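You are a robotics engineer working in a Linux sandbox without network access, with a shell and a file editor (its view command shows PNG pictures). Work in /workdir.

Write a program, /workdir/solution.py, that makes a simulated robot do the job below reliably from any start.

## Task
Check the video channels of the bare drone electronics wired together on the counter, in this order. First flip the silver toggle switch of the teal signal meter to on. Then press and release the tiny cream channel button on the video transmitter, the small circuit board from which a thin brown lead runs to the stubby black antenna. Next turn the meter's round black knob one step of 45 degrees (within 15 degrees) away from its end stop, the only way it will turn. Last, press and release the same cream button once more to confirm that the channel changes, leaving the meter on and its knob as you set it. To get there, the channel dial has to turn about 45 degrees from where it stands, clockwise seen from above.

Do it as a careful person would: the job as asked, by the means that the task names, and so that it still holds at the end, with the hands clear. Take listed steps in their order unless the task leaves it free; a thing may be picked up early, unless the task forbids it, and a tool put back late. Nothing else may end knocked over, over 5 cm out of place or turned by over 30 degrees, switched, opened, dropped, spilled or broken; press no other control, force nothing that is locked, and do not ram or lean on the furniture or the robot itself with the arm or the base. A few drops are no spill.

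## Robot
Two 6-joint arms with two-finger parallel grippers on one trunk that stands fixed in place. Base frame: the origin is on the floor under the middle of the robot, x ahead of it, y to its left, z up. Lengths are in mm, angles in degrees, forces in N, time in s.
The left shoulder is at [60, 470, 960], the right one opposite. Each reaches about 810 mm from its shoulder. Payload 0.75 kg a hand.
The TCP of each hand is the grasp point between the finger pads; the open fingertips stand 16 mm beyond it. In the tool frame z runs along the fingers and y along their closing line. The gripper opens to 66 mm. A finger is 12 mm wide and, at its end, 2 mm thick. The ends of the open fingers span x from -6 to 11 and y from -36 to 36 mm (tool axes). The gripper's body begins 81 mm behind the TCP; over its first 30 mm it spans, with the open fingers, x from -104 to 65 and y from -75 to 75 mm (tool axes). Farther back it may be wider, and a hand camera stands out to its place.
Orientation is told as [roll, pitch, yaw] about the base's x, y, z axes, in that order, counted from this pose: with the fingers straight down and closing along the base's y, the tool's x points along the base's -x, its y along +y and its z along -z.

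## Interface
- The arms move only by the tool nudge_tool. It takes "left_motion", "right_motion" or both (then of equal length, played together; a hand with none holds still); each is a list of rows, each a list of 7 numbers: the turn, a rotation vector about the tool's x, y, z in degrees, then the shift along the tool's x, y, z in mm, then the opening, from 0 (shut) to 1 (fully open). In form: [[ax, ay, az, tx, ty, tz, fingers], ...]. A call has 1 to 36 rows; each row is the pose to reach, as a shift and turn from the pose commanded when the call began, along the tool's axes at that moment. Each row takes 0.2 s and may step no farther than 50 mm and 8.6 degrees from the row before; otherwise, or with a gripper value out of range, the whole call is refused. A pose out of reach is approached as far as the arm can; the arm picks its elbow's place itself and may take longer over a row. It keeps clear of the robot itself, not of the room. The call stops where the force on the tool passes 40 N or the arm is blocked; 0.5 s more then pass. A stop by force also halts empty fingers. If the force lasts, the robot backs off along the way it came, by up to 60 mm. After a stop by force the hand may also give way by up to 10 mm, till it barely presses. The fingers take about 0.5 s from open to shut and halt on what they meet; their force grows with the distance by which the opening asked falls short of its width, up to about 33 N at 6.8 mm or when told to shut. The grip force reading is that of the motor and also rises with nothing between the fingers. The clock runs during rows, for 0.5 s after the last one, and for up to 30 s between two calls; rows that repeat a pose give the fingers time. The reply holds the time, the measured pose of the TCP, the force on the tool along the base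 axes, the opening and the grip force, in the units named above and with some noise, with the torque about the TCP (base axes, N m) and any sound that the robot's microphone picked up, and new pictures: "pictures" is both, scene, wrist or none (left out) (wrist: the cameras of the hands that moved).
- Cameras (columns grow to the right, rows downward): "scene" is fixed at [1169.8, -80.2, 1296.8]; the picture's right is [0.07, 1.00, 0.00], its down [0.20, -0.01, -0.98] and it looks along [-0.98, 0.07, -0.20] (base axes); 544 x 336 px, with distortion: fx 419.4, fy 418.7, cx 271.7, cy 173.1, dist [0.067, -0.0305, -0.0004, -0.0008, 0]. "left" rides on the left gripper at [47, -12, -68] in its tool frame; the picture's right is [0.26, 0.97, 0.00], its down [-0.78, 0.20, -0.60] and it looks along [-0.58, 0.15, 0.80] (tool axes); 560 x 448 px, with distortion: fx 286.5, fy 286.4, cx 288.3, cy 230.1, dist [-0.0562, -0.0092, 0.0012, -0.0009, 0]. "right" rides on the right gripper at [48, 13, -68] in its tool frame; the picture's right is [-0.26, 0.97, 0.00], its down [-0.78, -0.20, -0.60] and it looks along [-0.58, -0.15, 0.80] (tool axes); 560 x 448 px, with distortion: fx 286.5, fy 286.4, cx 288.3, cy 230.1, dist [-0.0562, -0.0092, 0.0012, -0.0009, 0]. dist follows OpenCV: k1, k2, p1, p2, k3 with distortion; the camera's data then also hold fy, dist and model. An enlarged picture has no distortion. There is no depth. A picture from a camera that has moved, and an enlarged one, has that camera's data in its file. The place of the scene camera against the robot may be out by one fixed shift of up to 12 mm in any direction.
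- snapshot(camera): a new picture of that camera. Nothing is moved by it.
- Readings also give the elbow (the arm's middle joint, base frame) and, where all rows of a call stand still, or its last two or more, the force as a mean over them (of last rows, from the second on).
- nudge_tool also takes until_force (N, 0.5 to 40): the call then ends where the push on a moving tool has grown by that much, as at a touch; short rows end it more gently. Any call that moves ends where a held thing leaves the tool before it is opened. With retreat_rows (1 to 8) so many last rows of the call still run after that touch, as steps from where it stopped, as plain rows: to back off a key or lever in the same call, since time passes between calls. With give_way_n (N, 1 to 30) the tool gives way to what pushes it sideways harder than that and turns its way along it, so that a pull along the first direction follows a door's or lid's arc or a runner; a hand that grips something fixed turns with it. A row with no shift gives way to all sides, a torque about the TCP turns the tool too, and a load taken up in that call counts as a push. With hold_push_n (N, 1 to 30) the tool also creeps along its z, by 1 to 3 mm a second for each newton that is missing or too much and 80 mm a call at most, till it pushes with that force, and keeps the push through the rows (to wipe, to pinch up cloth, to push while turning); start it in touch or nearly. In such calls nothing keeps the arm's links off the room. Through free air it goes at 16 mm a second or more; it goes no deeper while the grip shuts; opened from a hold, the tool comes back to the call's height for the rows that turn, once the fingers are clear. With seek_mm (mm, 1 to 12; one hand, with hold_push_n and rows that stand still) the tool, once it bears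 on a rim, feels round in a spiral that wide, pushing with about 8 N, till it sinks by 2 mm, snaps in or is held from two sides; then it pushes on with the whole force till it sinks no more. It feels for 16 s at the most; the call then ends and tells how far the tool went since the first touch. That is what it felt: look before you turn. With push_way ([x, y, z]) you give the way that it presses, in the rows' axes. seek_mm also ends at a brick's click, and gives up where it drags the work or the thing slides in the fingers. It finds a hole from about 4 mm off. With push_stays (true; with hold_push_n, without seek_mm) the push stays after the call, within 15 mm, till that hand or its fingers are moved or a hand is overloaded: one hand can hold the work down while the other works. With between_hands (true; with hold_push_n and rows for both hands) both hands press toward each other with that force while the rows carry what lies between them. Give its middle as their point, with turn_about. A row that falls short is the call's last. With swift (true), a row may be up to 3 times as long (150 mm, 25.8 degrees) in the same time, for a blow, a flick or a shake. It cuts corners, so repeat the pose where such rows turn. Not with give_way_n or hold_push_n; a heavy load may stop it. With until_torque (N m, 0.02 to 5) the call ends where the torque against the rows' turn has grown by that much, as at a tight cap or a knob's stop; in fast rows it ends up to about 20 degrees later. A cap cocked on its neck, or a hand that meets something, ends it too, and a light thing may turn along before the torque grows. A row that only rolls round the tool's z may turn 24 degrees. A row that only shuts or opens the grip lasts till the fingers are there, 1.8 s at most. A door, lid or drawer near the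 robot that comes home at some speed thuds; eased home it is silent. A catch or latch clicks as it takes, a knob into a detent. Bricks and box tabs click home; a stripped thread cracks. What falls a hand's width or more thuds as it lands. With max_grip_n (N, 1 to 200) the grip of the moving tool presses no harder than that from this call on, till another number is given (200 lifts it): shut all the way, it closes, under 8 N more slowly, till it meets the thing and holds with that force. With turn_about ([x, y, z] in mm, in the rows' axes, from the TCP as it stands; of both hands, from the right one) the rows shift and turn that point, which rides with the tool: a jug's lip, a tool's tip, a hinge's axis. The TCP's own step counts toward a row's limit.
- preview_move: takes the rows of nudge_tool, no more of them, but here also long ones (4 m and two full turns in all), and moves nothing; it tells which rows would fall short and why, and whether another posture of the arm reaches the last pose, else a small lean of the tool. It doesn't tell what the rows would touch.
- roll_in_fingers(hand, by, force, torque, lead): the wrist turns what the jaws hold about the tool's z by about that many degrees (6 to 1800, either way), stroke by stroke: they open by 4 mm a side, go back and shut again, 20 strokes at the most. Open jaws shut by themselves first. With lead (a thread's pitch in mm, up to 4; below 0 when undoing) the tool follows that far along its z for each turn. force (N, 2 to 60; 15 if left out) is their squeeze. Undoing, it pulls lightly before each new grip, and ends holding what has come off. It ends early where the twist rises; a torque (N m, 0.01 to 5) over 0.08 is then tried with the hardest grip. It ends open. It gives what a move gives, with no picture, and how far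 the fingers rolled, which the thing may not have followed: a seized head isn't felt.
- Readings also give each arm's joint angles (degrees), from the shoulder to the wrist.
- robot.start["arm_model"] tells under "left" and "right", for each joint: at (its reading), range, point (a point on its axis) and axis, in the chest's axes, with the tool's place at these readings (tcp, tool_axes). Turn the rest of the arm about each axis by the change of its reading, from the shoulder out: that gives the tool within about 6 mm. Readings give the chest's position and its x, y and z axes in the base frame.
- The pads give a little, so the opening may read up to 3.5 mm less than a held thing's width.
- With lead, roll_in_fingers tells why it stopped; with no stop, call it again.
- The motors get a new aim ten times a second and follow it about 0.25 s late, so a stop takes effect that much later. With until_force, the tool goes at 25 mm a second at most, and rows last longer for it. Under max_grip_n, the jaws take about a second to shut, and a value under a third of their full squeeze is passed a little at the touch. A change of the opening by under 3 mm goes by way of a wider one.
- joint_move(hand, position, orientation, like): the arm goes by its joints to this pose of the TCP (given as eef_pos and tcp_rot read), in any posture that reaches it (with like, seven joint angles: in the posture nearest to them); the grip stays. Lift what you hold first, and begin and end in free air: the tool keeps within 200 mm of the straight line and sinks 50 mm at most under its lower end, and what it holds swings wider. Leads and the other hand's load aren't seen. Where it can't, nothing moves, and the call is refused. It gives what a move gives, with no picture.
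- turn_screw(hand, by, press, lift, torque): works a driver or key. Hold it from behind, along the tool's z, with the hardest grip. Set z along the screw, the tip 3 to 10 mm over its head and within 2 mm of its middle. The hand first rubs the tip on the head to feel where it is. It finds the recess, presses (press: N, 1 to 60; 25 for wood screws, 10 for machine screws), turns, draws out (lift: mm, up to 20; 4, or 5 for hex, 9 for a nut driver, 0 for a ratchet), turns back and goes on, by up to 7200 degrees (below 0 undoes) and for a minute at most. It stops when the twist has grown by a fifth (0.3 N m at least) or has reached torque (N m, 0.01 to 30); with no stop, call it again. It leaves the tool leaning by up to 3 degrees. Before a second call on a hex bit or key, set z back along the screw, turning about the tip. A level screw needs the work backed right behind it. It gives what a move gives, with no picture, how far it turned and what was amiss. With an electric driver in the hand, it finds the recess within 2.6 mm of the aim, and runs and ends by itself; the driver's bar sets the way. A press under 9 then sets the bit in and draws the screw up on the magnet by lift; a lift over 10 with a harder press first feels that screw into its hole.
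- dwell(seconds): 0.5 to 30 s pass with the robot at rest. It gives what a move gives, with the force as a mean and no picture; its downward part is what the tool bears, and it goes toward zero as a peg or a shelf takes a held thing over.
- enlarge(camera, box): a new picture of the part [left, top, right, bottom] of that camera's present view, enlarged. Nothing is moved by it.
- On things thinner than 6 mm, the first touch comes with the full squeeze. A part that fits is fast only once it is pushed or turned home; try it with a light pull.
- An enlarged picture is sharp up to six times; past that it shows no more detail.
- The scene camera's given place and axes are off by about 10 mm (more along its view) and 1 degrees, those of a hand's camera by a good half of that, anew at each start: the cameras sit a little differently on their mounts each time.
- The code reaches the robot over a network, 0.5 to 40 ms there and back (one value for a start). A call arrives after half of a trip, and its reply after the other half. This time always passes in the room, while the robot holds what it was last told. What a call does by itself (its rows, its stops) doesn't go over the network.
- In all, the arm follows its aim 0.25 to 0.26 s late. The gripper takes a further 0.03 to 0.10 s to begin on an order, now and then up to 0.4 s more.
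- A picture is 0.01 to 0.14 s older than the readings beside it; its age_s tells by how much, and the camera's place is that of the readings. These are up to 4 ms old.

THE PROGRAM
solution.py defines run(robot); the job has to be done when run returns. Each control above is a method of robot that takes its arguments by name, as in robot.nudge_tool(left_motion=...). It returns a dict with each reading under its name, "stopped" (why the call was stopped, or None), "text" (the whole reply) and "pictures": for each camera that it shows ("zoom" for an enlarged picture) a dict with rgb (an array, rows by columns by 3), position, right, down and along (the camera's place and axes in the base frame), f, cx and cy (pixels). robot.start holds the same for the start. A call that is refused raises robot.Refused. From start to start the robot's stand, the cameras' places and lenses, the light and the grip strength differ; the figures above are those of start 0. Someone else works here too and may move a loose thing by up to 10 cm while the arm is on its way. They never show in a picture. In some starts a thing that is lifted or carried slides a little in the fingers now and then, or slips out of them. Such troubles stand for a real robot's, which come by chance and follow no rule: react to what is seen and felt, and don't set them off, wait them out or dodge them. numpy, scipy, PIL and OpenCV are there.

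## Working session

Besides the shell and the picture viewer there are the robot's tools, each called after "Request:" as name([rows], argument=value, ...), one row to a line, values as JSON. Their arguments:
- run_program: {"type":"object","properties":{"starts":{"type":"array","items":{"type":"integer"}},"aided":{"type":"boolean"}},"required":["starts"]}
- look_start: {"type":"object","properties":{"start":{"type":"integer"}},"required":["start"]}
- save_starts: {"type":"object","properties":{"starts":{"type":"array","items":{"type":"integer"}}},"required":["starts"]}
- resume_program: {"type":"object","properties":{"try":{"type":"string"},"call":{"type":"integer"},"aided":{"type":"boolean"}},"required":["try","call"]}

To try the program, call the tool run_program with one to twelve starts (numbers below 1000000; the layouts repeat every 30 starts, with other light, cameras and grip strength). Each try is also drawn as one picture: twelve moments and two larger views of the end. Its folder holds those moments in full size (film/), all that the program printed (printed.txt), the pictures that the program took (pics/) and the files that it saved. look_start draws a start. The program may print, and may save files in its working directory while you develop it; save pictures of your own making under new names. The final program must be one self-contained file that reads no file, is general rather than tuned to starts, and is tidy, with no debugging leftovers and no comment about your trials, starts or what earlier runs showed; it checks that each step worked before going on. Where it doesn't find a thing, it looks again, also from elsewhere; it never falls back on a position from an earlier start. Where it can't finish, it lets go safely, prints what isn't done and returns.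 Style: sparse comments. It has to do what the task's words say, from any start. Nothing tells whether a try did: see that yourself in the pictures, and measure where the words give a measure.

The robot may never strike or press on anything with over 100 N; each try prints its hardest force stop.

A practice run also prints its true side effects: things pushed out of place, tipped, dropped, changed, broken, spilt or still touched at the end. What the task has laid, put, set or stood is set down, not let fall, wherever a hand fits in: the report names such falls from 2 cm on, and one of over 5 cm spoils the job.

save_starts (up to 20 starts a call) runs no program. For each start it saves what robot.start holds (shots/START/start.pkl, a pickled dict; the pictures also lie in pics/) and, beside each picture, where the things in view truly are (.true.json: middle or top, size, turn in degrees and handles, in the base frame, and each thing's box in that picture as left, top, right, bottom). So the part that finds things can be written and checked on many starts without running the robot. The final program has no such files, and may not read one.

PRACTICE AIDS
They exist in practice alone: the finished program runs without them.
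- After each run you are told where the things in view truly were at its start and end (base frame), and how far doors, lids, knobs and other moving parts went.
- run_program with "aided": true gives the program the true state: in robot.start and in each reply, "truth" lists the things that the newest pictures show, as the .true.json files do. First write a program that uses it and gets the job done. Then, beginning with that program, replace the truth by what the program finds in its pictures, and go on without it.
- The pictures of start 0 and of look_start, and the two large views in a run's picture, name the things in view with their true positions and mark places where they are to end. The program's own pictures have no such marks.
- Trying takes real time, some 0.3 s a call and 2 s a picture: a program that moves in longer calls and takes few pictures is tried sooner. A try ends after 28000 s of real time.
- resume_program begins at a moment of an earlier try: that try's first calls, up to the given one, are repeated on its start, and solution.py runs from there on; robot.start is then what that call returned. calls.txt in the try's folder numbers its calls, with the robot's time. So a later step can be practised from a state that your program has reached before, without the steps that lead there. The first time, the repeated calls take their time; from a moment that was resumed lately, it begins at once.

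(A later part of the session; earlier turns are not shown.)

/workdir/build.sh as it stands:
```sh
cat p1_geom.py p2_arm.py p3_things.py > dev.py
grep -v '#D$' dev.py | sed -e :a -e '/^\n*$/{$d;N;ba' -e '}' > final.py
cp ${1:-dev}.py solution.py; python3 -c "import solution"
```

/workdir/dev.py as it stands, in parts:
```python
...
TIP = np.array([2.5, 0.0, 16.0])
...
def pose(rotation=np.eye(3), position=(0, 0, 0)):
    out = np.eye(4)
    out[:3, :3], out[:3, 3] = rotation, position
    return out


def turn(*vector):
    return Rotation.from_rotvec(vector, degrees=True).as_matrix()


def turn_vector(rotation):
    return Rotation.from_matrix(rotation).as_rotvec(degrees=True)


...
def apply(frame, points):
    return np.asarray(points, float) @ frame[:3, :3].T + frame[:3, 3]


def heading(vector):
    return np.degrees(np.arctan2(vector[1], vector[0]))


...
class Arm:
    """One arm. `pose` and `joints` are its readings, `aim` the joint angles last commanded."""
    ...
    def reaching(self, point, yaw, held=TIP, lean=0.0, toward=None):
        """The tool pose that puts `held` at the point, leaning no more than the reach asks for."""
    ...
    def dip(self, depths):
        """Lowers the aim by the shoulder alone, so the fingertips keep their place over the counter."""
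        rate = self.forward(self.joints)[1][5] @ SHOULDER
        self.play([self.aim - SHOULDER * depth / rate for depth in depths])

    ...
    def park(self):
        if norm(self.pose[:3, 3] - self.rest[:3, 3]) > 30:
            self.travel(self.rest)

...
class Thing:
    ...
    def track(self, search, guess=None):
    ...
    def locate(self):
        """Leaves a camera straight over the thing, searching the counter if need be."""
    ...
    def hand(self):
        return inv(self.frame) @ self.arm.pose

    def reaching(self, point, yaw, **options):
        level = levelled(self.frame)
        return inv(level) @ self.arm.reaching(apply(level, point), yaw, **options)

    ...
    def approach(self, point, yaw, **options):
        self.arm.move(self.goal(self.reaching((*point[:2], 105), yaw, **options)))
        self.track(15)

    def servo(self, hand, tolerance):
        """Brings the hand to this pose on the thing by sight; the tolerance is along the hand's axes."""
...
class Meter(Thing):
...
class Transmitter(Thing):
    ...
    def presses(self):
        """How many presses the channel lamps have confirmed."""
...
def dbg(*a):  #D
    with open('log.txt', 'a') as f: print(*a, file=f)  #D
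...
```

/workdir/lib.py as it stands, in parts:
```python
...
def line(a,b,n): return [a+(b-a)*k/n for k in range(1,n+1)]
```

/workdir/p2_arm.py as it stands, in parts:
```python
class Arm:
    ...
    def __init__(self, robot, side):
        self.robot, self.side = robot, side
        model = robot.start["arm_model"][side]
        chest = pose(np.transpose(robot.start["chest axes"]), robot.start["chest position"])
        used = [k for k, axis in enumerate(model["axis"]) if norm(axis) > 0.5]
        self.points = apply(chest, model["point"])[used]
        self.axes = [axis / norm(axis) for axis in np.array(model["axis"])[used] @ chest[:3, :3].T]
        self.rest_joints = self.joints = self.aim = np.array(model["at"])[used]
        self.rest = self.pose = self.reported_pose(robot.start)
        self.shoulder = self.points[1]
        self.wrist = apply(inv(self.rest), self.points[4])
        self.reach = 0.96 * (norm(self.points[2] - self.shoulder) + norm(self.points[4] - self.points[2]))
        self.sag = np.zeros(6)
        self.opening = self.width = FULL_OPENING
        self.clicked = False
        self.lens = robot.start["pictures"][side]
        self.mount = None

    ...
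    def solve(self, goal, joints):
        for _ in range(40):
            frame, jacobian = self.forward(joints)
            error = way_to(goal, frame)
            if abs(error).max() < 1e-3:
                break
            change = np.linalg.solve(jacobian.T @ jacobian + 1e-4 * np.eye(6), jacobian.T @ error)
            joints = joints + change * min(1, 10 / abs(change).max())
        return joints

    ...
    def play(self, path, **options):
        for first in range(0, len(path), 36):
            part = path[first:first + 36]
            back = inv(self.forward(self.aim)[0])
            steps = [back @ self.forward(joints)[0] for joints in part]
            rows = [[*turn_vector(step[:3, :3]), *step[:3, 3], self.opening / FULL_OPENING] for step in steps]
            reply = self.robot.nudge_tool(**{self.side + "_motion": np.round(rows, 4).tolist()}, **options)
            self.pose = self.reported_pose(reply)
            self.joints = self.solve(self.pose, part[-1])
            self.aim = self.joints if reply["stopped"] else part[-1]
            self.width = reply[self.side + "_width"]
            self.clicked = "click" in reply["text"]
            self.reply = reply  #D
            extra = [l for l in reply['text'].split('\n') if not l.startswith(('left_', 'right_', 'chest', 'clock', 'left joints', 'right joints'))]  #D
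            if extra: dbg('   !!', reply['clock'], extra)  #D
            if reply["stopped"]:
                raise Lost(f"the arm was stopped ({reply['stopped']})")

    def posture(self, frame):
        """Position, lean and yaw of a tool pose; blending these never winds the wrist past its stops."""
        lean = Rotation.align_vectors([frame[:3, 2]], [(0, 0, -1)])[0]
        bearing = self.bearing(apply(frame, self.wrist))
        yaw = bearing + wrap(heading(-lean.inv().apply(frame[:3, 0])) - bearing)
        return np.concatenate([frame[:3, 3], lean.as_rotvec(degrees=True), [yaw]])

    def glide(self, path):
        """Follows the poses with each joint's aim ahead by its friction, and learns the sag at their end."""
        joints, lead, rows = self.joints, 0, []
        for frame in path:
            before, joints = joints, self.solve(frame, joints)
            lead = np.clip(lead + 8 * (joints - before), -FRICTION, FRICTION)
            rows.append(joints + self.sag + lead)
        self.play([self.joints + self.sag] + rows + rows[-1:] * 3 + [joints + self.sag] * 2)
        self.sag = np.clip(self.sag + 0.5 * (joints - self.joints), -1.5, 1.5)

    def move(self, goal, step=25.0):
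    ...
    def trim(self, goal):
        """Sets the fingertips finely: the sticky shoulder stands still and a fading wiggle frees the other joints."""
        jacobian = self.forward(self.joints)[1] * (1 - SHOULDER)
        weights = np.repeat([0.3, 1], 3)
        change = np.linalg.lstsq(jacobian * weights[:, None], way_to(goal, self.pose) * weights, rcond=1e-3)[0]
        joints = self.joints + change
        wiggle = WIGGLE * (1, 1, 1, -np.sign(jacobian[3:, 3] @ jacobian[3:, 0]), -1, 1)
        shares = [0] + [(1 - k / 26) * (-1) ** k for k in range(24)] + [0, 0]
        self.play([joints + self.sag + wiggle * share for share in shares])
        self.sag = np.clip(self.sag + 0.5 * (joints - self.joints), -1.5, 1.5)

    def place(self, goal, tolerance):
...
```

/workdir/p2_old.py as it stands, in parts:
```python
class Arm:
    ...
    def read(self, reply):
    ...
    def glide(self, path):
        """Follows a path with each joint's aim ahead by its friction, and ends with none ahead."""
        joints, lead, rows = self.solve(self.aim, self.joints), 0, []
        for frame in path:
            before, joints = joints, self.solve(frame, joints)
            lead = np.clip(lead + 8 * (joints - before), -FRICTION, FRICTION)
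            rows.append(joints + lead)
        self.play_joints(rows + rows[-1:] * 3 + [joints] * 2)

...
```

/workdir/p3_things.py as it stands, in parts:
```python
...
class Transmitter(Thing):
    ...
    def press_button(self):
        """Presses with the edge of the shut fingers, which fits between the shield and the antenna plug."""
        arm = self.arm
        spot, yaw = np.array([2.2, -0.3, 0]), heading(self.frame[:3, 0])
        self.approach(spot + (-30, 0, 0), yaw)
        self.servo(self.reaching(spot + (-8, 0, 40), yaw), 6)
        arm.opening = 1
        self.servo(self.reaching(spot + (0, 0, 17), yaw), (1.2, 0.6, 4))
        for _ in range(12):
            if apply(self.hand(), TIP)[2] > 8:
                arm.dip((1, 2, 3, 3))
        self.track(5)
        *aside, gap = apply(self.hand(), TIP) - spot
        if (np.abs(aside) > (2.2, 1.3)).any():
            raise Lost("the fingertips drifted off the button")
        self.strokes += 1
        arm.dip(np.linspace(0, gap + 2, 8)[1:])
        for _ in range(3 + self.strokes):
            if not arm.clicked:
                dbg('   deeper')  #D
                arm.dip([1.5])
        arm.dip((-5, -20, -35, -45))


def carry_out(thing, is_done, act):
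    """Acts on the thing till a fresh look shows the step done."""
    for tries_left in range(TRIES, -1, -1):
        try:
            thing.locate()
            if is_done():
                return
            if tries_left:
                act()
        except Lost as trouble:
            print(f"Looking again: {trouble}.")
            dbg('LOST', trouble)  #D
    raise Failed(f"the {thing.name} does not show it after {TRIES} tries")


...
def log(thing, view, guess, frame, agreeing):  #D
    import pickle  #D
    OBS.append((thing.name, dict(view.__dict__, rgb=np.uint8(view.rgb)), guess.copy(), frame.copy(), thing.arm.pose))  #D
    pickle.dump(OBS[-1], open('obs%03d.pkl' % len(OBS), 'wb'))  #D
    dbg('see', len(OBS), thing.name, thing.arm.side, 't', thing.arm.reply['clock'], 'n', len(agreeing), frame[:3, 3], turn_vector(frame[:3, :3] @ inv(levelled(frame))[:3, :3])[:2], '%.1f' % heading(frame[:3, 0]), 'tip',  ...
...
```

```bash
cd /workdir && grep -B8 "lamps 2 4 before" runs/020_start0/log.txt | cut -c1-200; grep -B8 "lamps 4 2 before" runs/020_start8/log.txt| cut -c1-200; grep -B8 "True True" runs/020_start2/log.txt| cut -c1-200; grep -h '!!' runs/0{18,19,20}*/log.txt | sed 's/!! [0-9.]*//' | sort | uniq -c
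```

```text
   place [-0.64 -0.13  0.67] [0.96 1.04 0.12] [-0.01 -0.96  0.01  0.37 -0.24  0.14]
see 32 transmitter left t 200.8 n 13 [512.16 122.99 947.85] [ 1.37 -4.02] -73.1 tip [ 2.91 -0.44 16.82]
see 33 transmitter left t 210.2 n 12 [511.47 122.83 947.54] [ 1.38 -4.27] -73.2 tip [ 3.4  -0.17  7.86]
lamps 2 [244.88 250.51  57.73  37.45] 239.60191 30.342247 strokes 0
   !! 212.3 ['heard: click, click']
see 34 transmitter left t 212.3 n 11 [510.55 122.38 947.17] [ 1.47 -4.33] -73.3 tip [ 2.86 -0.16  0.09]
see 35 transmitter left t 213.8 n 12 [511.87 122.72 948.08] [ 1.45 -4.05] -73.1 tip [ 2.93 -0.24 19.19]
lamps 4 [251.77 252.46 253.32 252.67] 252.5991 43.525887 strokes 0
PRESS 1.0 clicks True False lamps 2 4 before [1.2  0.13 7.86] down [0.66 0.14 0.09] tilt [ 0.1  0.1 -0.1] moved [ 0.2 -1.  -0.3] dq [0.  0.7 0.1 0.  0.  0. ] lag 1.21
   place [-0.47  0.45  0.07] [0.16 0.29 0.01] [-0.12 -1.1   0.47  0.39 -0.44 -0.04]
see 8 transmitter left t 66.4 n 13 [557.58 174.39 947.59] [-3.17  0.09] -70.9 tip [ 2.42  0.18 17.27]
see 9 transmitter left t 74.5 n 13 [557.64 175.06 947.7 ] [-3.09  0.14] -70.8 tip [ 1.4  -0.83  6.55]
lamps 4 [233.02 234.5  235.03 233.38] 222.801 33.17491 strokes 0
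   !! 77.6 ['heard: click']
see 10 transmitter left t 77.6 n 12 [557.77 175.34 947.17] [-2.86 -0.24] -70.8 tip [1.54 0.55 0.16]
see 11 transmitter left t 79.1 n 13 [557.66 174.46 947.84] [-3.17 -0.21] -70.7 tip [ 2.08  0.03 17.44]
lamps 2 [214.99 219.93  64.59  43.91] 209.63914 40.281685 strokes 0
PRESS 2.5 clicks True False lamps 4 2 before [-0.8  -0.53  6.55] down [-0.66  0.85  0.16] tilt [ 0.4  0.1 -0. ] moved [-0.3  0.2 -0.5] dq [-0.   1.1 -0.7 -0.2  0.4 -0.1] lag 1.11
see 17 transmitter left t 105.5 n 14 [455.31 173.   946.44] [-2.82  0.72] -67.9 tip [ 2.65 -0.13 17.13]
see 18 transmitter left t 113.7 n 13 [455.35 173.61 946.37] [-2.77  0.4 ] -67.8 tip [ 1.8  -0.69  6.45]
lamps 2 [247.65 252.64  55.83  36.3 ] 242.11258 31.78818 strokes 0
   !! 117.3 ['heard: click']
see 19 transmitter left t 117.3 n 14 [455.96 173.34 946.01] [-2.56 -0.07] -67.8 tip [ 1.98 -0.54 -0.08]
   !! 118.9 ['heard: click, click']
see 20 transmitter left t 118.9 n 14 [454.78 172.48 946.56] [-3.05  0.74] -63.5 tip [ 2.92 -0.33 22.79]
lamps 3 [251.14 253.31 253.32  63.7 ] 252.04948 39.826576 strokes 0
PRESS 4.0 clicks True True lamps 2 3 before [-0.4  -0.39  6.45] down [-0.22 -0.24 -0.08] tilt [0.5 0.  0. ] moved [ 0.5  0.5 -0.4] dq [ 0.   0.9 -0.1 -0.  -0.2 -0. ] lag 1.13
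     40     ['heard: click']
      4     ['heard: click, click']
```

```bash
cd /workdir && cat > exp.py <<'E'
def run(robot):
    d=np.array([t for t in robot.start['truth'] if t['name']=='channel dial'][0]['pivot'])
    arms = [Arm(robot, side) for side in ("right", "left")]
    M=Meter(arms);M.frame=pose(position=d+[24,18,0]);B=Transmitter(M);B.frame=pose(turn(0,0,-72),d+[62,216,-28])
    spot=np.array([2.2, -0.3, 0])
    def where(): return apply(B.hand(),TIP)-spot
    fresh=True
    for k in range(32):
      try:
        if fresh:
            B.locate();arm=B.arm;yaw=heading(B.frame[:3, 0])
            B.approach(spot + (-30, 0, 0), yaw)
            B.servo(B.reaching(spot + (-8, 0, 40), yaw), 6)
            arm.opening = 1;fresh=False
        B.servo(B.reaching(spot + (0, 0, 17), yaw), (1.4, 0.8, 4))
        down,up=((1.5,6),(4,6),(1.5,15),(4,15))[k%4]
        for _ in range(12):
            if where()[2] > 8: arm.dip((1, 2, 3, 3))
        B.track(5);a=where();F=B.frame.copy();B.presses();n0=sum(B.lit);q0=arm.joints
        stroke=a[2]+5
        arm.dip([*np.arange(down, stroke, down), stroke,stroke,stroke,*np.arange(stroke-up,stroke-46,-up)])
        c=arm.reply['text'].count('click');B.track(8);F1=B.frame.copy();B.presses()
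        dbg('PRESS',down,up,'clicks',c,'steps',(sum(B.lit)-n0)%4,'before',a,'turn %.1f'%turn_vector(F[:3,:3].T@F1[:3,:3])[2],'moved',(inv(F)@F1)[:3,3].round(1))
      except Lost as e:
        dbg('PRESS LOST',k,e);fresh=True
    arm.park()
E
cat dev.py exp.py > solution.py
```

```text
(no output)
```

Request:
run_program(starts=[3,4,5,11], aided=true)

```text
start 3: the program ran to its end; ended at 839 s after 451 calls; force stops 0; side effects: none; picture: runs/021_start3/film.png
truly, at the start (base frame, mm): meter power switch middle [443.0, -42.0, 987.0], turned to -18.0 degrees (shut -18.0, open 18.0); channel dial middle [446.0, -88.0, 985.0], turned to -0.0 degrees (shut 0.0, open 180.0); battery pack middle [461.0, 455.0, 949.0], turned -87.0 degrees; black battery lead middle [462.0, 406.0, 949.0]; red battery lead middle [468.0, 406.0, 949.0]; balance plug middle [459.0, 385.0, 942.0], turned -134.0 degrees; third drone motor bell middle [400.0, 308.0, 950.0], turned to -0.0 degrees (shut 0.0, open 360.0); battery plug middle [468.0, 377.0, 943.0], turned 78.0 degrees; drone power socket middle [469.0, 371.0, 943.0], turned 78.0 degrees; motor leads middle [432.0, 304.0, 946.0]; black power lead middle [465.0, 336.0, 942.0]; motor leads middle [436.0, 281.0, 945.0]; fourth drone motor bell middle [411.0, 258.0, 947.0], turned to 0.2 degrees (shut 0.0, open 360.0); flight stack case lid middle [546.0, 375.0, 974.0], turned to -0.0 degrees (shut 0.0, open 170.0); speed controller board middle [474.0, 307.0, 946.0], turned -86.0 degrees; flight stack case middle [554.0, 382.0, 973.0], turned -51.0 degrees
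truly, at the end (base frame, mm): meter power switch middle [443.0, -42.0, 987.0], turned to -18.0 degrees (shut -18.0, open 18.0); channel button middle [511.0, 129.0, 945.0], slid to -0.0 (shut 0.0, open 0.0); channel dial middle [446.0, -88.0, 985.0], turned to -0.0 degrees (shut 0.0, open 180.0); battery pack middle [461.0, 455.0, 949.0], turned -87.0 degrees; third drone motor bell middle [400.0, 308.0, 950.0], turned to 0.0 degrees (shut 0.0, open 360.0); motor leads middle [435.0, 281.0, 945.0]; fourth drone motor bell middle [411.0, 259.0, 947.0], turned to 0.2 degrees (shut 0.0, open 360.0); flight stack case lid middle [546.0, 375.0, 974.0], turned to -0.0 degrees (shut 0.0, open 170.0); speed controller board middle [473.0, 307.0, 946.0], turned -68.0 degrees; flight stack case middle [554.0, 382.0, 973.0], turned -51.0 degrees; drone camera middle [514.0, 278.0, 946.0], turned -82.0 degrees; first drone motor bell middle [544.0, 316.0, 947.0], turned to 0.0 degrees (shut 0.0, open 360.0); flight controller board middle [491.0, 231.0, 944.0], turned -81.0 degrees; second drone motor bell middle [543.0, 268.0, 947.0], turned to -0.0 degrees (shut 0.0, open 360.0); hex driver middle [643.0, -433.0, 947.0], turned -88.0 degrees; transmitter control wire middle [499.0, 189.0, 943.0]
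truly, parts that move: meter power switch turns from -18 (shut) to 18 (open) degrees: -18 at the start, -18 to -18 on the way, -18 at the end; channel dial turns from 0 (shut) to 180 (open) degrees: -0 at the start, -0 to -0 on the way, -0 at the end; third drone motor bell turns from 0 (shut) to 360 (open) degrees: -0 at the start, -0 to -0 on the way, 0 at the end; fourth drone motor bell turns from 0 (shut) to 360 (open) degrees: 0.2 at the start, 0.2 to 0.2 on the way, 0.2 at the end; flight stack case lid turns from 0 (shut) to 170 (open) degrees: -0 at the start, -0 to -0 on the way, -0 at the end; first drone motor bell turns from 0 (shut) to 360 (open) degrees: -0 at the start, -0 to -0 on the way, 0 at the end; second drone motor bell turns from 0 (shut) to 360 (open) degrees: 0 at the start, 0 to 0 on the way, -0 at the end; channel button slides from 0 (shut) to 0 (open) mm: -0 at the start, -0 to -0 on the way, -0 at the end

start 4: the program ran to its end; ended at 739 s after 446 calls; force stops 0; side effects: none; picture: runs/021_start4/film.png
truly, at the start (base frame, mm): meter power switch middle [443.0, 8.0, 987.0], turned to -18.0 degrees (shut -18.0, open 18.0); channel dial middle [446.0, -38.0, 985.0], turned to -0.0 degrees (shut 0.0, open 180.0); black battery lead middle [462.0, 456.0, 949.0]; battery pack middle [461.0, 505.0, 949.0], turned -87.0 degrees; red battery lead middle [468.0, 456.0, 949.0]; balance plug middle [459.0, 435.0, 942.0], turned -134.0 degrees; battery plug middle [468.0, 427.0, 943.0], turned 78.0 degrees; drone power socket middle [469.0, 421.0, 943.0], turned 78.0 degrees; fourth drone motor middle [413.0, 317.0, 947.0], turned 9.0 degrees; black power lead middle [465.0, 386.0, 942.0]; fourth drone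 motor bell middle [411.0, 308.0, 947.0], turned to 0.2 degrees (shut 0.0, open 360.0); speed controller board middle [474.0, 357.0, 946.0], turned -86.0 degrees; flight stack case lid middle [546.0, 425.0, 974.0], turned to -0.0 degrees (shut 0.0, open 170.0); flight stack case middle [554.0, 432.0, 973.0], turned -51.0 degrees; motor leads middle [513.0, 356.0, 942.0]; motor leads middle [517.0, 338.0, 942.0]
truly, at the end (base frame, mm): meter power switch middle [443.0, 8.0, 987.0], turned to -18.0 degrees (shut -18.0, open 18.0); channel button middle [512.0, 178.0, 945.0], slid to -0.0 (shut 0.0, open 0.0); channel dial middle [446.0, -38.0, 985.0], turned to -0.0 degrees (shut 0.0, open 180.0); fourth drone motor middle [413.0, 317.0, 947.0], turned 9.0 degrees; fourth drone motor bell middle [411.0, 308.0, 947.0], turned to 0.2 degrees (shut 0.0, open 360.0); flight controller board middle [490.0, 280.0, 944.0], turned -84.0 degrees; transmitter control wire middle [499.0, 238.0, 944.0]; transmitter power wire middle [504.0, 240.0, 944.0]; transmitter video wire middle [505.0, 239.0, 945.0]; radio receiver middle [485.0, 224.0, 942.0], turned -88.0 degrees; aerial lead middle [484.0, 202.0, 944.0]; receiver aerial middle [486.0, 187.0, 946.0], turned -76.0 degrees; video transmitter board middle [508.0, 194.0, 943.0], turned 116.0 degrees; hex driver middle [643.0, -383.0, 947.0], turned -88.0 degrees; antenna lead plug middle [522.0, 170.0, 945.0], turned 116.0 degrees; hex driver middle [677.0, -391.0, 947.0], turned -93.0 degrees
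truly, parts that move: meter power switch turns from -18 (shut) to 18 (open) degrees: -18 at the start, -18 to -18 on the way, -18 at the end; channel dial turns from 0 (shut) to 180 (open) degrees: -0 at the start, -0 to -0 on the way, -0 at the end; fourth drone motor bell turns from 0 (shut) to 360 (open) degrees: 0.2 at the start, 0.2 to 0.2 on the way, 0.2 at the end; flight stack case lid turns from 0 (shut) to 170 (open) degrees: -0 at the start, -0 to -0 on the way, -0 at the end; first drone motor bell turns from 0 (shut) to 360 (open) degrees: -0 at the start, -0 to -0 on the way, -0 at the end; throttle stick turns from -26 (shut) to 26 (open) degrees: -26 at the start, -26 to -26 on the way, -26 at the end; throttle stick gimbal turns from -26 (shut) to 26 (open) degrees: -0 at the start, -0 to -0 on the way, -0 at the end; channel button slides from 0 (shut) to 0 (open) mm: -0 at the start, -0 to -0 on the way, -0 at the end

start 5: the program ran to its end; ended at 1417 s after 578 calls; force stops 0; side effects: none; picture: runs/021_start5/film.png
truly, at the start (base frame, mm): channel dial middle [396.0, -38.0, 985.0], turned to -0.0 degrees (shut 0.0, open 180.0); black battery lead middle [412.0, 456.0, 949.0]; battery pack middle [411.0, 505.0, 949.0], turned -87.0 degrees; red battery lead middle [418.0, 456.0, 949.0]; balance lead middle [414.0, 457.0, 946.0]; third drone motor bell middle [350.0, 358.0, 950.0], turned to -0.0 degrees (shut 0.0, open 360.0); balance plug middle [409.0, 435.0, 942.0], turned -134.0 degrees; third drone motor middle [356.0, 361.0, 947.0], turned 35.0 degrees; battery plug middle [418.0, 427.0, 943.0], turned 78.0 degrees; drone power socket middle [419.0, 421.0, 943.0], turned 78.0 degrees; black power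 lead middle [415.0, 386.0, 942.0]; red power lead middle [427.0, 387.0, 942.0]; motor leads middle [386.0, 331.0, 945.0]; fourth drone motor middle [363.0, 317.0, 947.0], turned 9.0 degrees; flight stack case lid middle [496.0, 425.0, 974.0], turned to -0.0 degrees (shut 0.0, open 170.0); fourth drone motor bell middle [361.0, 308.0, 947.0], turned to 0.2 degrees (shut 0.0, open 360.0)
truly, at the end (base frame, mm): channel button middle [460.0, 178.0, 945.0], slid to -0.0 (shut 0.0, open 0.0); channel dial middle [396.0, -38.0, 985.0], turned to -0.0 degrees (shut 0.0, open 180.0); battery pack middle [411.0, 505.0, 949.0], turned -87.0 degrees; flight stack case lid middle [496.0, 425.0, 974.0], turned to -0.0 degrees (shut 0.0, open 170.0); speed controller board middle [424.0, 357.0, 946.0], turned -95.0 degrees; flight stack case middle [504.0, 432.0, 973.0], turned -51.0 degrees; drone camera middle [463.0, 329.0, 946.0], turned -80.0 degrees; flight controller board middle [440.0, 280.0, 944.0], turned -83.0 degrees; transmitter control wire middle [448.0, 238.0, 943.0]; transmitter power wire middle [454.0, 240.0, 943.0]; transmitter video wire middle [454.0, 239.0, 945.0]; aerial lead middle [434.0, 202.0, 944.0]; hex driver middle [593.0, -383.0, 947.0], turned -88.0 degrees; receiver aerial middle [437.0, 187.0, 946.0], turned -75.0 degrees; video transmitter board middle [457.0, 194.0, 943.0], turned 118.0 degrees; antenna lead plug middle [470.0, 170.0, 945.0], turned 117.0 degrees
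truly, parts that move: channel dial turns from 0 (shut) to 180 (open) degrees: -0 at the start, -0 to -0 on the way, -0 at the end; third drone motor bell turns from 0 (shut) to 360 (open) degrees: -0 at the start, -0 to -0 on the way, -0 at the end; flight stack case lid turns from 0 (shut) to 170 (open) degrees: -0 at the start, -0 to -0 on the way, -0 at the end; fourth drone motor bell turns from 0 (shut) to 360 (open) degrees: 0.2 at the start, 0.2 to 0.2 on the way, 0.2 at the end; first drone motor bell turns from 0 (shut) to 360 (open) degrees: -0 at the start, -0 to -0 on the way, -0 at the end; throttle stick gimbal turns from -26 (shut) to 26 (open) degrees: -0 at the start, -0 to -0 on the way, -0 at the end; channel button slides from 0 (shut) to 0 (open) mm: -0 at the start, -0 to -0 on the way, -0 at the end

start 11: the program ran to its end; ended at 3331 s after 884 calls; force stops 0; side effects: none; picture: runs/021_start11/film.png
truly, at the start (base frame, mm): meter power switch middle [493.0, 8.0, 987.0], turned to -18.0 degrees (shut -18.0, open 18.0); channel dial middle [496.0, -38.0, 985.0], turned to -0.0 degrees (shut 0.0, open 180.0); black battery lead middle [512.0, 456.0, 949.0]; battery pack middle [511.0, 505.0, 949.0], turned -87.0 degrees; red battery lead middle [518.0, 456.0, 949.0]; balance plug middle [509.0, 435.0, 942.0], turned -134.0 degrees; fourth drone motor middle [463.0, 317.0, 947.0], turned 9.0 degrees; battery plug middle [518.0, 427.0, 943.0], turned 78.0 degrees; drone power socket middle [519.0, 421.0, 943.0], turned 78.0 degrees; fourth drone motor bell middle [461.0, 308.0, 947.0], turned to 0.2 degrees (shut 0.0, open 360.0); black power lead middle [515.0, 386.0, 942.0]; speed controller board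 middle [524.0, 357.0, 946.0], turned -86.0 degrees; flight stack case lid middle [596.0, 425.0, 974.0], turned to -0.0 degrees (shut 0.0, open 170.0); motor leads middle [563.0, 356.0, 942.0]; flight stack case middle [604.0, 432.0, 973.0], turned -51.0 degrees; flight controller board middle [541.0, 280.0, 944.0], turned -84.0 degrees
truly, at the end (base frame, mm): meter power switch middle [493.0, 8.0, 987.0], turned to -18.0 degrees (shut -18.0, open 18.0); channel button middle [560.0, 178.0, 945.0], slid to -0.0 (shut 0.0, open 0.0); channel dial middle [496.0, -38.0, 985.0], turned to -0.0 degrees (shut 0.0, open 180.0); fourth drone motor middle [463.0, 317.0, 947.0], turned 9.0 degrees; fourth drone motor bell middle [461.0, 308.0, 947.0], turned to 0.2 degrees (shut 0.0, open 360.0); flight controller board middle [540.0, 280.0, 944.0], turned -84.0 degrees; transmitter control wire middle [548.0, 238.0, 944.0]; radio receiver middle [535.0, 224.0, 942.0], turned -89.0 degrees; transmitter power wire middle [553.0, 240.0, 944.0]; transmitter video wire middle [554.0, 239.0, 945.0]; aerial lead middle [533.0, 203.0, 944.0]; receiver aerial middle [536.0, 187.0, 946.0], turned -76.0 degrees; video transmitter board middle [557.0, 194.0, 943.0], turned 106.0 degrees
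truly, parts that move: meter power switch turns from -18 (shut) to 18 (open) degrees: -18 at the start, -18 to -18 on the way, -18 at the end; channel dial turns from 0 (shut) to 180 (open) degrees: -0 at the start, -0 to -0 on the way, -0 at the end; fourth drone motor bell turns from 0 (shut) to 360 (open) degrees: 0.2 at the start, 0.2 to 0.2 on the way, 0.2 at the end; flight stack case lid turns from 0 (shut) to 170 (open) degrees: -0 at the start, -0 to -0 on the way, -0 at the end; first drone motor bell turns from 0 (shut) to 360 (open) degrees: -0 at the start, -0 to -0 on the way, -0 at the end; throttle stick turns from -26 (shut) to 26 (open) degrees: -26 at the start, -26 to -26 on the way, -26 at the end; throttle stick gimbal turns from -26 (shut) to 26 (open) degrees: -0 at the start, -0 to -0 on the way, -0 at the end; radio power switch turns from -18 (shut) to 18 (open) degrees: -18 at the start, -18 to -18 on the way, -18 at the end
```

```bash
cd /workdir && for r in runs/021_start*; do echo $r; grep -h PRESS $r/log.txt | awk '{ if ($2=="LOST") {$3=""; print} else print $2,$3,$4,$5,$6,$7}' | sort | uniq -c; grep mount $r/log.txt; done; grep -h PRESS runs/021*/log.txt | grep -v LOST | grep -v "clicks 1 steps 1"
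```

```text
runs/021_start11
      5 1.5 15 clicks 1 steps 1
      5 1.5 6 clicks 1 steps 1
      2 1.5 6 clicks 2 steps 2
      6 4 15 clicks 1 steps 1
      1 4 6 clicks 0 steps 1
      4 4 6 clicks 1 steps 1
      9 PRESS LOST  the hand does not settle over the transmitter
mount [ 49.33 -11.14 -67.4 ] [ 0.1  -0.69 -0.6 ] 0.20408479988510914 153
runs/021_start3
      8 1.5 15 clicks 1 steps 1
      8 1.5 6 clicks 1 steps 1
      8 4 15 clicks 1 steps 1
      5 4 6 clicks 1 steps 1
      2 4 6 clicks 2 steps 1
      1 4 6 clicks 2 steps 2
mount [ 47.54 -10.49 -70.08] [ 0.   -0.75  0.24] 0.29060467273369833 152
runs/021_start4
      6 1.5 15 clicks 1 steps 1
      2 1.5 15 clicks 2 steps 1
      8 1.5 6 clicks 1 steps 1
      7 4 15 clicks 1 steps 1
      1 4 15 clicks 2 steps 1
      7 4 6 clicks 1 steps 1
      1 4 6 clicks 2 steps 1
mount [ 46.36  -9.05 -68.41] [-0.04 -0.15 -0.01] 0.20153684066255825 152
runs/021_start5
      7 1.5 15 clicks 1 steps 1
      8 1.5 6 clicks 1 steps 1
      7 4 15 clicks 1 steps 1
      7 4 6 clicks 1 steps 1
      3 PRESS LOST  the hand does not settle over the transmitter
mount [ 37.12 -10.55 -65.39] [-0.64  0.16 -0.45] 0.2021545923371694 156
PRESS 1.5 6 clicks 2 steps 2 before [-0.25 -1.12  2.72] turn 0.0 moved [ 0.2 -0.5  0.3]
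PRESS 1.5 6 clicks 2 steps 2 before [-1.01 -0.32  5.8 ] turn 0.0 moved [0.4 0.  0.2]
PRESS 4 6 clicks 0 steps 1 before [-1.38 -0.92  5.75] turn -0.0 moved [ 0.4 -0.5  0.3]
PRESS 4 6 clicks 2 steps 2 before [-0.06 -0.2   7.71] turn -0.1 moved [-0.  -0.3 -0.3]
PRESS 4 6 clicks 2 steps 1 before [-0.88 -0.01  5.04] turn -0.1 moved [-0.6  0.2 -0.4]
PRESS 4 6 clicks 2 steps 1 before [ 0.12 -0.76  3.16] turn 1.5 moved [-0.6 -1.  -0.3]
PRESS 1.5 15 clicks 2 steps 1 before [0.9  0.64 4.15] turn 0.1 moved [-0.1  0.   0.7]
PRESS 4 15 clicks 2 steps 1 before [0.49 0.62 5.92] turn -1.4 moved [0.7 3.  0.8]
PRESS 1.5 15 clicks 2 steps 1 before [0.08 0.07 5.3 ] turn 2.8 moved [0.6 0.4 0.9]
PRESS 4 6 clicks 2 steps 1 before [-0.28 -0.65  7.92] turn -0.1 moved [0.3 0.6 0.5]
```

```bash
cd /workdir && grep -n "PRESS" runs/021_start11/log.txt | cut -c1-40 | head -12; grep -m1 -B45 "PRESS LOST" runs/021_start11/log.txt | cut -c1-150
```

```text
17:PRESS 1.5 6 clicks 2 steps 2 before [
27:PRESS 4 6 clicks 1 steps 1 before [0.
43:PRESS 1.5 15 clicks 1 steps 1 before 
53:PRESS 4 15 clicks 1 steps 1 before [0
62:PRESS 1.5 6 clicks 1 steps 1 before [
71:PRESS 4 6 clicks 1 steps 1 before [-0
80:PRESS 1.5 15 clicks 1 steps 1 before 
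88:PRESS 4 15 clicks 1 steps 1 before [-
99:PRESS 1.5 6 clicks 1 steps 1 before [
111:PRESS 4 6 clicks 1 steps 1 before [-
119:PRESS 1.5 15 clicks 1 steps 1 before
131:PRESS 4 15 clicks 1 steps 1 before [
lamps 4 [251.06 253.37 254.14 253.25] 252.90851 41.237072 strokes 0
   !! 483.7 ['heard: click, click']
see 46 transmitter left t 483.7 n 13 [557.51 175.59 947.31] [-3.   0.4] -70.2 tip [ 0.65 -1.03 10.82]
lamps 2 [248.49 253.32  74.98  53.35] 252.5649 46.61779 strokes 0
PRESS 1.5 6 clicks 2 steps 2 before [-1.01 -0.32  5.8 ] turn 0.0 moved [0.4 0.  0.2]
   place [ 2.77 -1.4   5.61] [-1.1  -1.89  0.05] [-0.08  0.01 -1.43  0.47  0.89 -0.32]
   place [ 0.64 -1.01  0.65] [-0.88 -1.61  0.11] [-0.09  0.05 -1.5   0.45  0.89 -0.32]
   place [ 1.23 -0.44  4.59] [-0.91 -1.51 -0.11] [-0.1   0.01 -1.5   0.49  1.19 -0.39]
   place [ 1.1  -0.93  0.25] [-0.95 -1.73  0.13] [-0.08  0.02 -1.5   0.46  1.06 -0.36]
   place [ 1.59 -0.62  1.21] [-0.95 -1.73  0.13] [-0.05  0.02 -1.5   0.43  0.99 -0.3 ]
   place [ 1.87 -0.4   4.46] [-1.04 -1.45  0.17] [-0.04  0.07 -1.5   0.5   1.37 -0.22]
   place [ 1.83 -2.62  4.03] [-0.98 -1.95  0.07] [-0.07  0.07 -1.5   0.45  1.45 -0.25]
see 47 transmitter left t 525.5 n 14 [557.37 175.5  947.22] [-2.98  0.24] -70.2 tip [-0.04 -1.9  14.23]
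   place [ 2.73 -1.9   2.05] [-1.17 -2.09  0.01] [-0.08  0.13 -1.5   0.5   1.36 -0.32]
   place [ 2.54 -2.6   6.64] [-1.08 -2.05  0.11] [-0.1   0.1  -1.5   0.45  1.5  -0.3 ]
   place [ 2.28 -2.59  3.09] [-1.14 -2.18  0.03] [-0.11  0.09 -1.5   0.41  1.4  -0.35]
   place [ 3.21 -1.24  4.8 ] [-1.33 -1.93  0.07] [-0.1   0.08 -1.5   0.5   1.5  -0.33]
   place [ 2.15 -2.2   0.8 ] [-1.05 -2.15  0.23] [-0.08  0.13 -1.5   0.4   1.28 -0.25]
   place [ 2.92 -1.44  5.97] [-1.23 -1.9  -0.03] [-0.08  0.08 -1.5   0.47  1.5  -0.28]
   place [ 3.65 -2.62  5.78] [-1.27 -2.12  0.01] [-0.08  0.18 -1.5   0.5   1.5  -0.31]
see 48 transmitter left t 567.2 n 13 [557.54 175.69 947.3 ] [-2.93  0.2 ] -70.2 tip [-0.1  -2.14  9.84]
   place [ 3.68 -2.64  6.28] [-1.22 -2.15  0.1 ] [-0.09  0.14 -1.5   0.51  1.5  -0.28]
   place [ 2.72 -2.87  4.71] [-1.13 -2.12  0.1 ] [-0.1   0.14 -1.5   0.47  1.5  -0.28]
   place [ 2.57 -1.95  3.3 ] [-1.1  -1.9  -0.03] [-0.11  0.19 -1.5   0.48  1.5  -0.33]
   place [ 2.27 -1.8   3.89] [-1.04 -1.78  0.05] [-0.11  0.2  -1.5   0.49  1.5  -0.33]
   place [ 3.85 -2.22  6.19] [-1.26 -2.06  0.08] [-0.1   0.16 -1.5   0.51  1.5  -0.3 ]
   place [ 3.14 -2.67  3.82] [-1.13 -2.12  0.  ] [-0.09  0.2  -1.5   0.48  1.49 -0.33]
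   place [ 2.62 -1.91  4.32] [-1.1  -1.9   0.07] [-0.09  0.16 -1.5   0.48  1.5  -0.33]
see 49 transmitter left t 608.9 n 13 [557.48 175.38 947.25] [-2.93  0.26] -70.2 tip [-0.2  -1.24 13.93]
   place [ 2.95 -1.28  2.38] [-1.22 -1.79  0.01] [-0.08  0.18 -1.5   0.55  1.43 -0.32]
   place [ 2.31 -2.46  2.7 ] [-1.06 -1.94  0.05] [-0.1   0.18 -1.5   0.53  1.32 -0.35]
   place [ 1.73 -1.36  2.53] [-0.94 -1.69  0.11] [-0.09  0.17 -1.5   0.51  1.31 -0.32]
   place [ 2.29 -1.23  2.74] [-1.03 -1.72  0.01] [-0.08  0.17 -1.5   0.53  1.31 -0.33]
   place [ 1.32 -1.74  3.29] [-0.84 -1.66  0.12] [-0.09  0.19 -1.5   0.48  1.44 -0.31]
   place [ 2.68 -1.84  4.23] [-1.1  -1.85  0.03] [-0.09  0.16 -1.5   0.49  1.48 -0.32]
   place [ 3.41 -1.81  5.31] [-1.19 -1.88  0.03] [-0.08  0.17 -1.5   0.54  1.5  -0.32]
see 50 transmitter left t 650.7 n 12 [557.24 175.43 947.31] [-2.95  0.36] -70.2 tip [ 0.04 -2.68 12.31]
   place [ 3.02 -2.89  3.86] [-1.11 -2.05  0.16] [-0.08  0.18 -1.5   0.47  1.41 -0.27]
   place [ 2.35 -2.05  3.16] [-0.98 -1.8  -0.08] [-0.08  0.21 -1.5   0.46  1.42 -0.34]
   place [ 2.45 -1.82  2.76] [-1.11 -1.74  0.1 ] [-0.09  0.2  -1.5   0.5   1.33 -0.34]
   place [ 2.59 -1.36  5.35] [-1.05 -1.62  0.08] [-0.09  0.18 -1.5   0.55  1.5  -0.31]
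   place [ 2.11 -1.84  1.59] [-0.99 -1.8   0.12] [-0.09  0.19 -1.5   0.52  1.35 -0.28]
   place [ 2.03 -1.74  3.98] [-0.92 -1.68  0.1 ] [-0.09  0.2  -1.5   0.5   1.48 -0.26]
   place [ 3.05 -2.07  2.51] [-1.14 -1.96 -0.06] [-0.08  0.18 -1.5   0.52  1.28 -0.32]
see 51 transmitter left t 692.4 n 14 [557.5  175.35 947.19] [-3.03  0.25] -70.2 tip [ 1.02 -2.26 15.31]
PRESS LOST 13 the hand does not settle over the transmitter
```

```bash
cd /workdir && grep -m1 -B28 "PRESS LOST" runs/021_start5/log.txt | cut -c1-150; for r in runs/02[01]_start*; do echo $r $(grep -c place $r/log.txt) $(grep -c PRESS $r/log.txt); done
```

```text
   place [-0.76  0.22 -6.62] [-1.3  -1.82 -0.07] [ 0.59 -1.5   1.5   0.14 -1.5   0.05]
   place [-0.89  0.15 -6.33] [-1.46 -1.97  0.03] [ 0.57 -1.5   1.5   0.15 -1.5   0.02]
   place [-0.85  0.45 -6.14] [-1.53 -2.09  0.23] [ 0.56 -1.5   1.5   0.14 -1.5   0.11]
see 95 transmitter left t 822.6 n 16 [459.27 175.94 946.34] [-1.09  0.46] -73.3 tip [ 2.18  0.79 22.22]
   place [-0.07  1.03 -5.23] [-1.86 -2.18 -0.12] [ 0.6  -1.5   1.5   0.16 -1.5   0.08]
   place [-1.12  0.13 -6.8 ] [-1.71 -2.34 -0.02] [ 0.57 -1.5   1.5   0.16 -1.5   0.03]
   place [-0.68 -0.13 -7.73] [-1.94 -2.61  0.18] [ 0.55 -1.5   1.5   0.17 -1.5   0.06]
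   place [-0.75  0.97 -5.75] [-2.   -2.74 -0.02] [ 0.57 -1.5   1.5   0.17 -1.5   0.04]
   place [-0.87  0.47 -6.05] [-2.17 -2.89  0.07] [ 0.56 -1.5   1.5   0.19 -1.5   0.03]
   place [-1.25  0.95 -7.15] [-2.14 -2.99  0.07] [ 0.58 -1.5   1.5   0.17 -1.5   0.05]
   place [-0.59  0.86 -6.58] [-2.47 -3.29  0.16] [ 0.59 -1.5   1.5   0.19 -1.5   0.1 ]
see 96 transmitter left t 864.5 n 16 [459.41 176.   946.18] [-1.29  0.53] -73.3 tip [ 3.27  0.09 23.13]
   place [-1.19  0.29 -6.11] [-2.78 -3.57  0.11] [ 0.6  -1.5   1.5   0.16 -1.5   0.14]
   place [-1.26  0.79 -6.93] [-2.79 -3.89  0.  ] [ 0.61 -1.5   1.5   0.14 -1.5   0.11]
   place [-0.92  0.56 -4.77] [-3.16 -4.41  0.18] [ 0.62 -1.5   1.5   0.11 -1.5   0.14]
   place [-0.96  1.4   5.23] [-0.92 -0.71  0.05] [ 0.58 -1.5   1.5   0.27 -1.5   0.1 ]
   place [-0.89  0.41 -6.47] [-0.75 -1.29  0.05] [ 0.61 -1.5   1.5   0.19 -1.5   0.13]
   place [-0.45  0.52 -6.79] [-0.94 -1.35 -0.05] [ 0.63 -1.5   1.5   0.18 -1.5   0.1 ]
   place [-1.32  0.16 -4.97] [-1.03 -1.38  0.05] [ 0.59 -1.5   1.5   0.19 -1.5   0.06]
see 97 transmitter left t 902.6 n 16 [459.6  176.01 946.25] [-0.98  0.36] -73.3 tip [ 2.59  0.64 24.65]
   place [-0.5   0.86 -7.65] [-0.79 -1.67  0.01] [ 0.62 -1.5   1.5   0.19 -1.5   0.04]
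   place [-1.23  0.89 -6.85] [-1.14 -1.57  0.1 ] [ 0.63 -1.5   1.5   0.19 -1.5   0.07]
   place [-1.07  0.14 -6.76] [-1.27 -1.82  0.2 ] [ 0.62 -1.5   1.5   0.16 -1.5   0.13]
   place [-0.78  0.39 -6.37] [-1.43 -1.97 -0.  ] [ 0.62 -1.5   1.5   0.16 -1.5   0.11]
   place [-1.13  0.34 -6.48] [-1.59 -2.12  0.09] [ 0.59 -1.5   1.5   0.17 -1.5   0.11]
   place [-0.93  1.07 -6.6 ] [-1.63 -2.35 -0.01] [ 0.63 -1.5   1.5   0.13 -1.5   0.11]
   place [-0.88  0.49 -7.91] [-1.99 -2.56  0.09] [ 0.61 -1.5   1.5   0.18 -1.5   0.11]
see 98 transmitter left t 944.5 n 16 [459.31 175.85 946.25] [-1.07  0.48] -73.3 tip [ 3.32  0.35 23.23]
PRESS LOST 29 the hand does not settle over the transmitter
runs/020_start0 21 8
runs/020_start2 22 8
runs/020_start8 26 8
runs/021_start11 526 32
runs/021_start3 100 32
runs/021_start4 73 32
runs/021_start5 182 32
```

```bash
cd /workdir && cat > sagplot.py <<'E'
import re,sys,glob,numpy as np,cv2
runs=sys.argv[1:]
im=np.full((220*len(runs),1200,3),255,np.uint8)
cols=[(0,0,0),(0,0,255),(0,160,0),(160,160,0),(255,0,0),(160,0,160)]
for n,r in enumerate(runs):
    S=[];P=[]
    for l in open(glob.glob('runs/%s*/log.txt'%r)[0]):
        if 'place' in l: S.append([float(x) for x in re.findall(r'\[([^\]]*)\]',l)[2].split()])
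        if 'PRESS' in l: P.append((len(S),'LOST' in l))
    S=np.array(S)[:200];y0=220*n+110
    cv2.line(im,(0,y0),(1200,y0),(200,200,200))
    for p,lost in P: cv2.line(im,(p*6-3,y0-100),(p*6-3,y0+100),(150,150,255) if lost else (230,230,230))
    for j in range(6): cv2.polylines(im,[np.int32(np.c_[np.arange(len(S))*6,y0-S[:,j]*65])],False,cols[j])
    cv2.putText(im,r,(5,y0-95),0,.5,(0,0,0))
cv2.imwrite('pics/a.png',im)
E
python3 sagplot.py 021_start11 021_start5 021_start3 021_start4
```

```text
(no output)
```

View /workdir/pics/a.png

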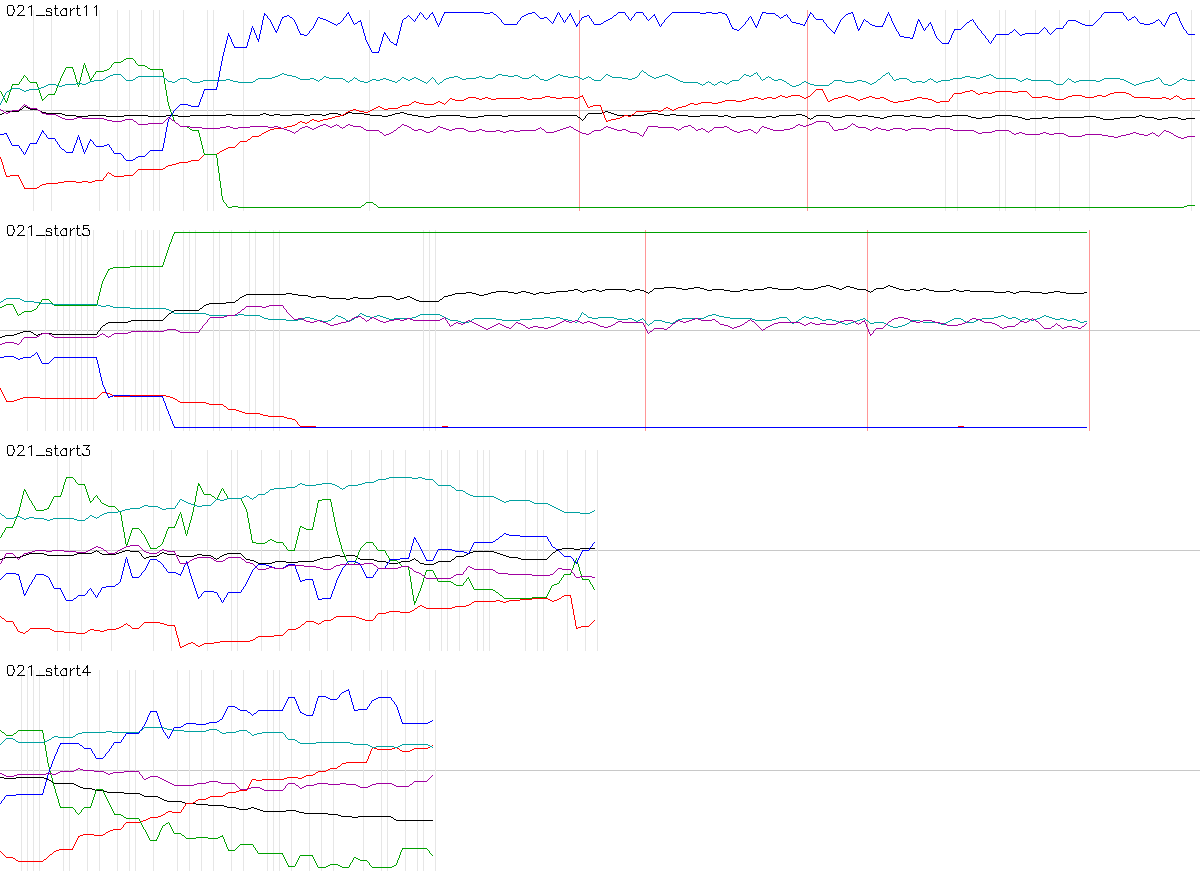

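```bash
cd /workdir && python3 - <<'E'
s=open('p2_arm.py').read()
s=s.replace("        self.clicked = False\n","")
s=s.replace("""            self.clicked = "click" in reply["text"]\n""","")
s=s.replace("""        self.play([self.joints + self.sag] + rows + rows[-1:] * 3 + [joints + self.sag] * 2)
        self.sag = np.clip(self.sag + 0.5 * (joints - self.joints), -1.5, 1.5)
""","""        self.follow([self.joints] + rows + rows[-1:] * 3 + [joints] * 2)
""")
s=s.replace("rows.append(joints + self.sag + lead)","rows.append(joints + lead)")
s=s.replace("""        self.play([joints + self.sag + wiggle * share for share in shares])
        self.sag = np.clip(self.sag + 0.5 * (joints - self.joints), -1.5, 1.5)
""","""        self.follow([joints + wiggle * share for share in shares])
""")
s=s.replace('''    def posture(self, frame):''','''    def follow(self, path):
        """Plays the joint angles with the sag made up for, and learns the sag from where they end."""
        self.play([joints + self.sag for joints in path])
        self.sag = self.sag + np.clip((path[-1] - self.joints) / 2, -0.7, 0.7)

    def posture(self, frame):''')
s=s.replace("Follows the poses with each joint's aim ahead by its friction, and learns the sag at their end.","Follows the poses with each joint's aim ahead by its friction.")
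open('p2_arm.py','w').write(s)
s=open('p3_things.py').read()
old=s[s.index("        self.strokes += 1\n        arm.dip(np.lin"):s.index("def carry_out")]
new='''        self.strokes += 1
        # A firm stroke and a brisk release keep the contact from bouncing.
        arm.dip(np.linspace(0, gap + 3.5 + 1.5 * self.strokes, 7)[1:])
        arm.dip((-20, -40, -50))


'''
s=s.replace(old,new)
open('p3_things.py','w').write(s)
s=open('exp.py').read()
s=s.replace("range(32)","range(40)").replace("down,up=((1.5,6),(4,6),(1.5,15),(4,15))[k%4]","down,up=(('split',15),('one',15),('split',40),('one',40))[k%4]")
old=s[s.index("        arm.dip([*np.arange(down"):s.index("B.track(8);F1")]
new='''        rel=np.array([-15,-30,-45] if up==15 else [-40,-50]);c=0
        if down=='split':
            arm.dip(np.linspace(0,stroke,7)[1:]);c=arm.reply['text'].count('click');arm.dip(rel)
        else: arm.dip([*np.linspace(0,stroke,7)[1:],stroke,stroke,*(stroke+rel)])
        c='%d%d'%(c,arm.reply['text'].count('click'));'''
s=s.replace(old,new)
open('exp.py','w').write(s)
E
sh build.sh && cat dev.py exp.py > solution.py
```

```text
(no output)
```

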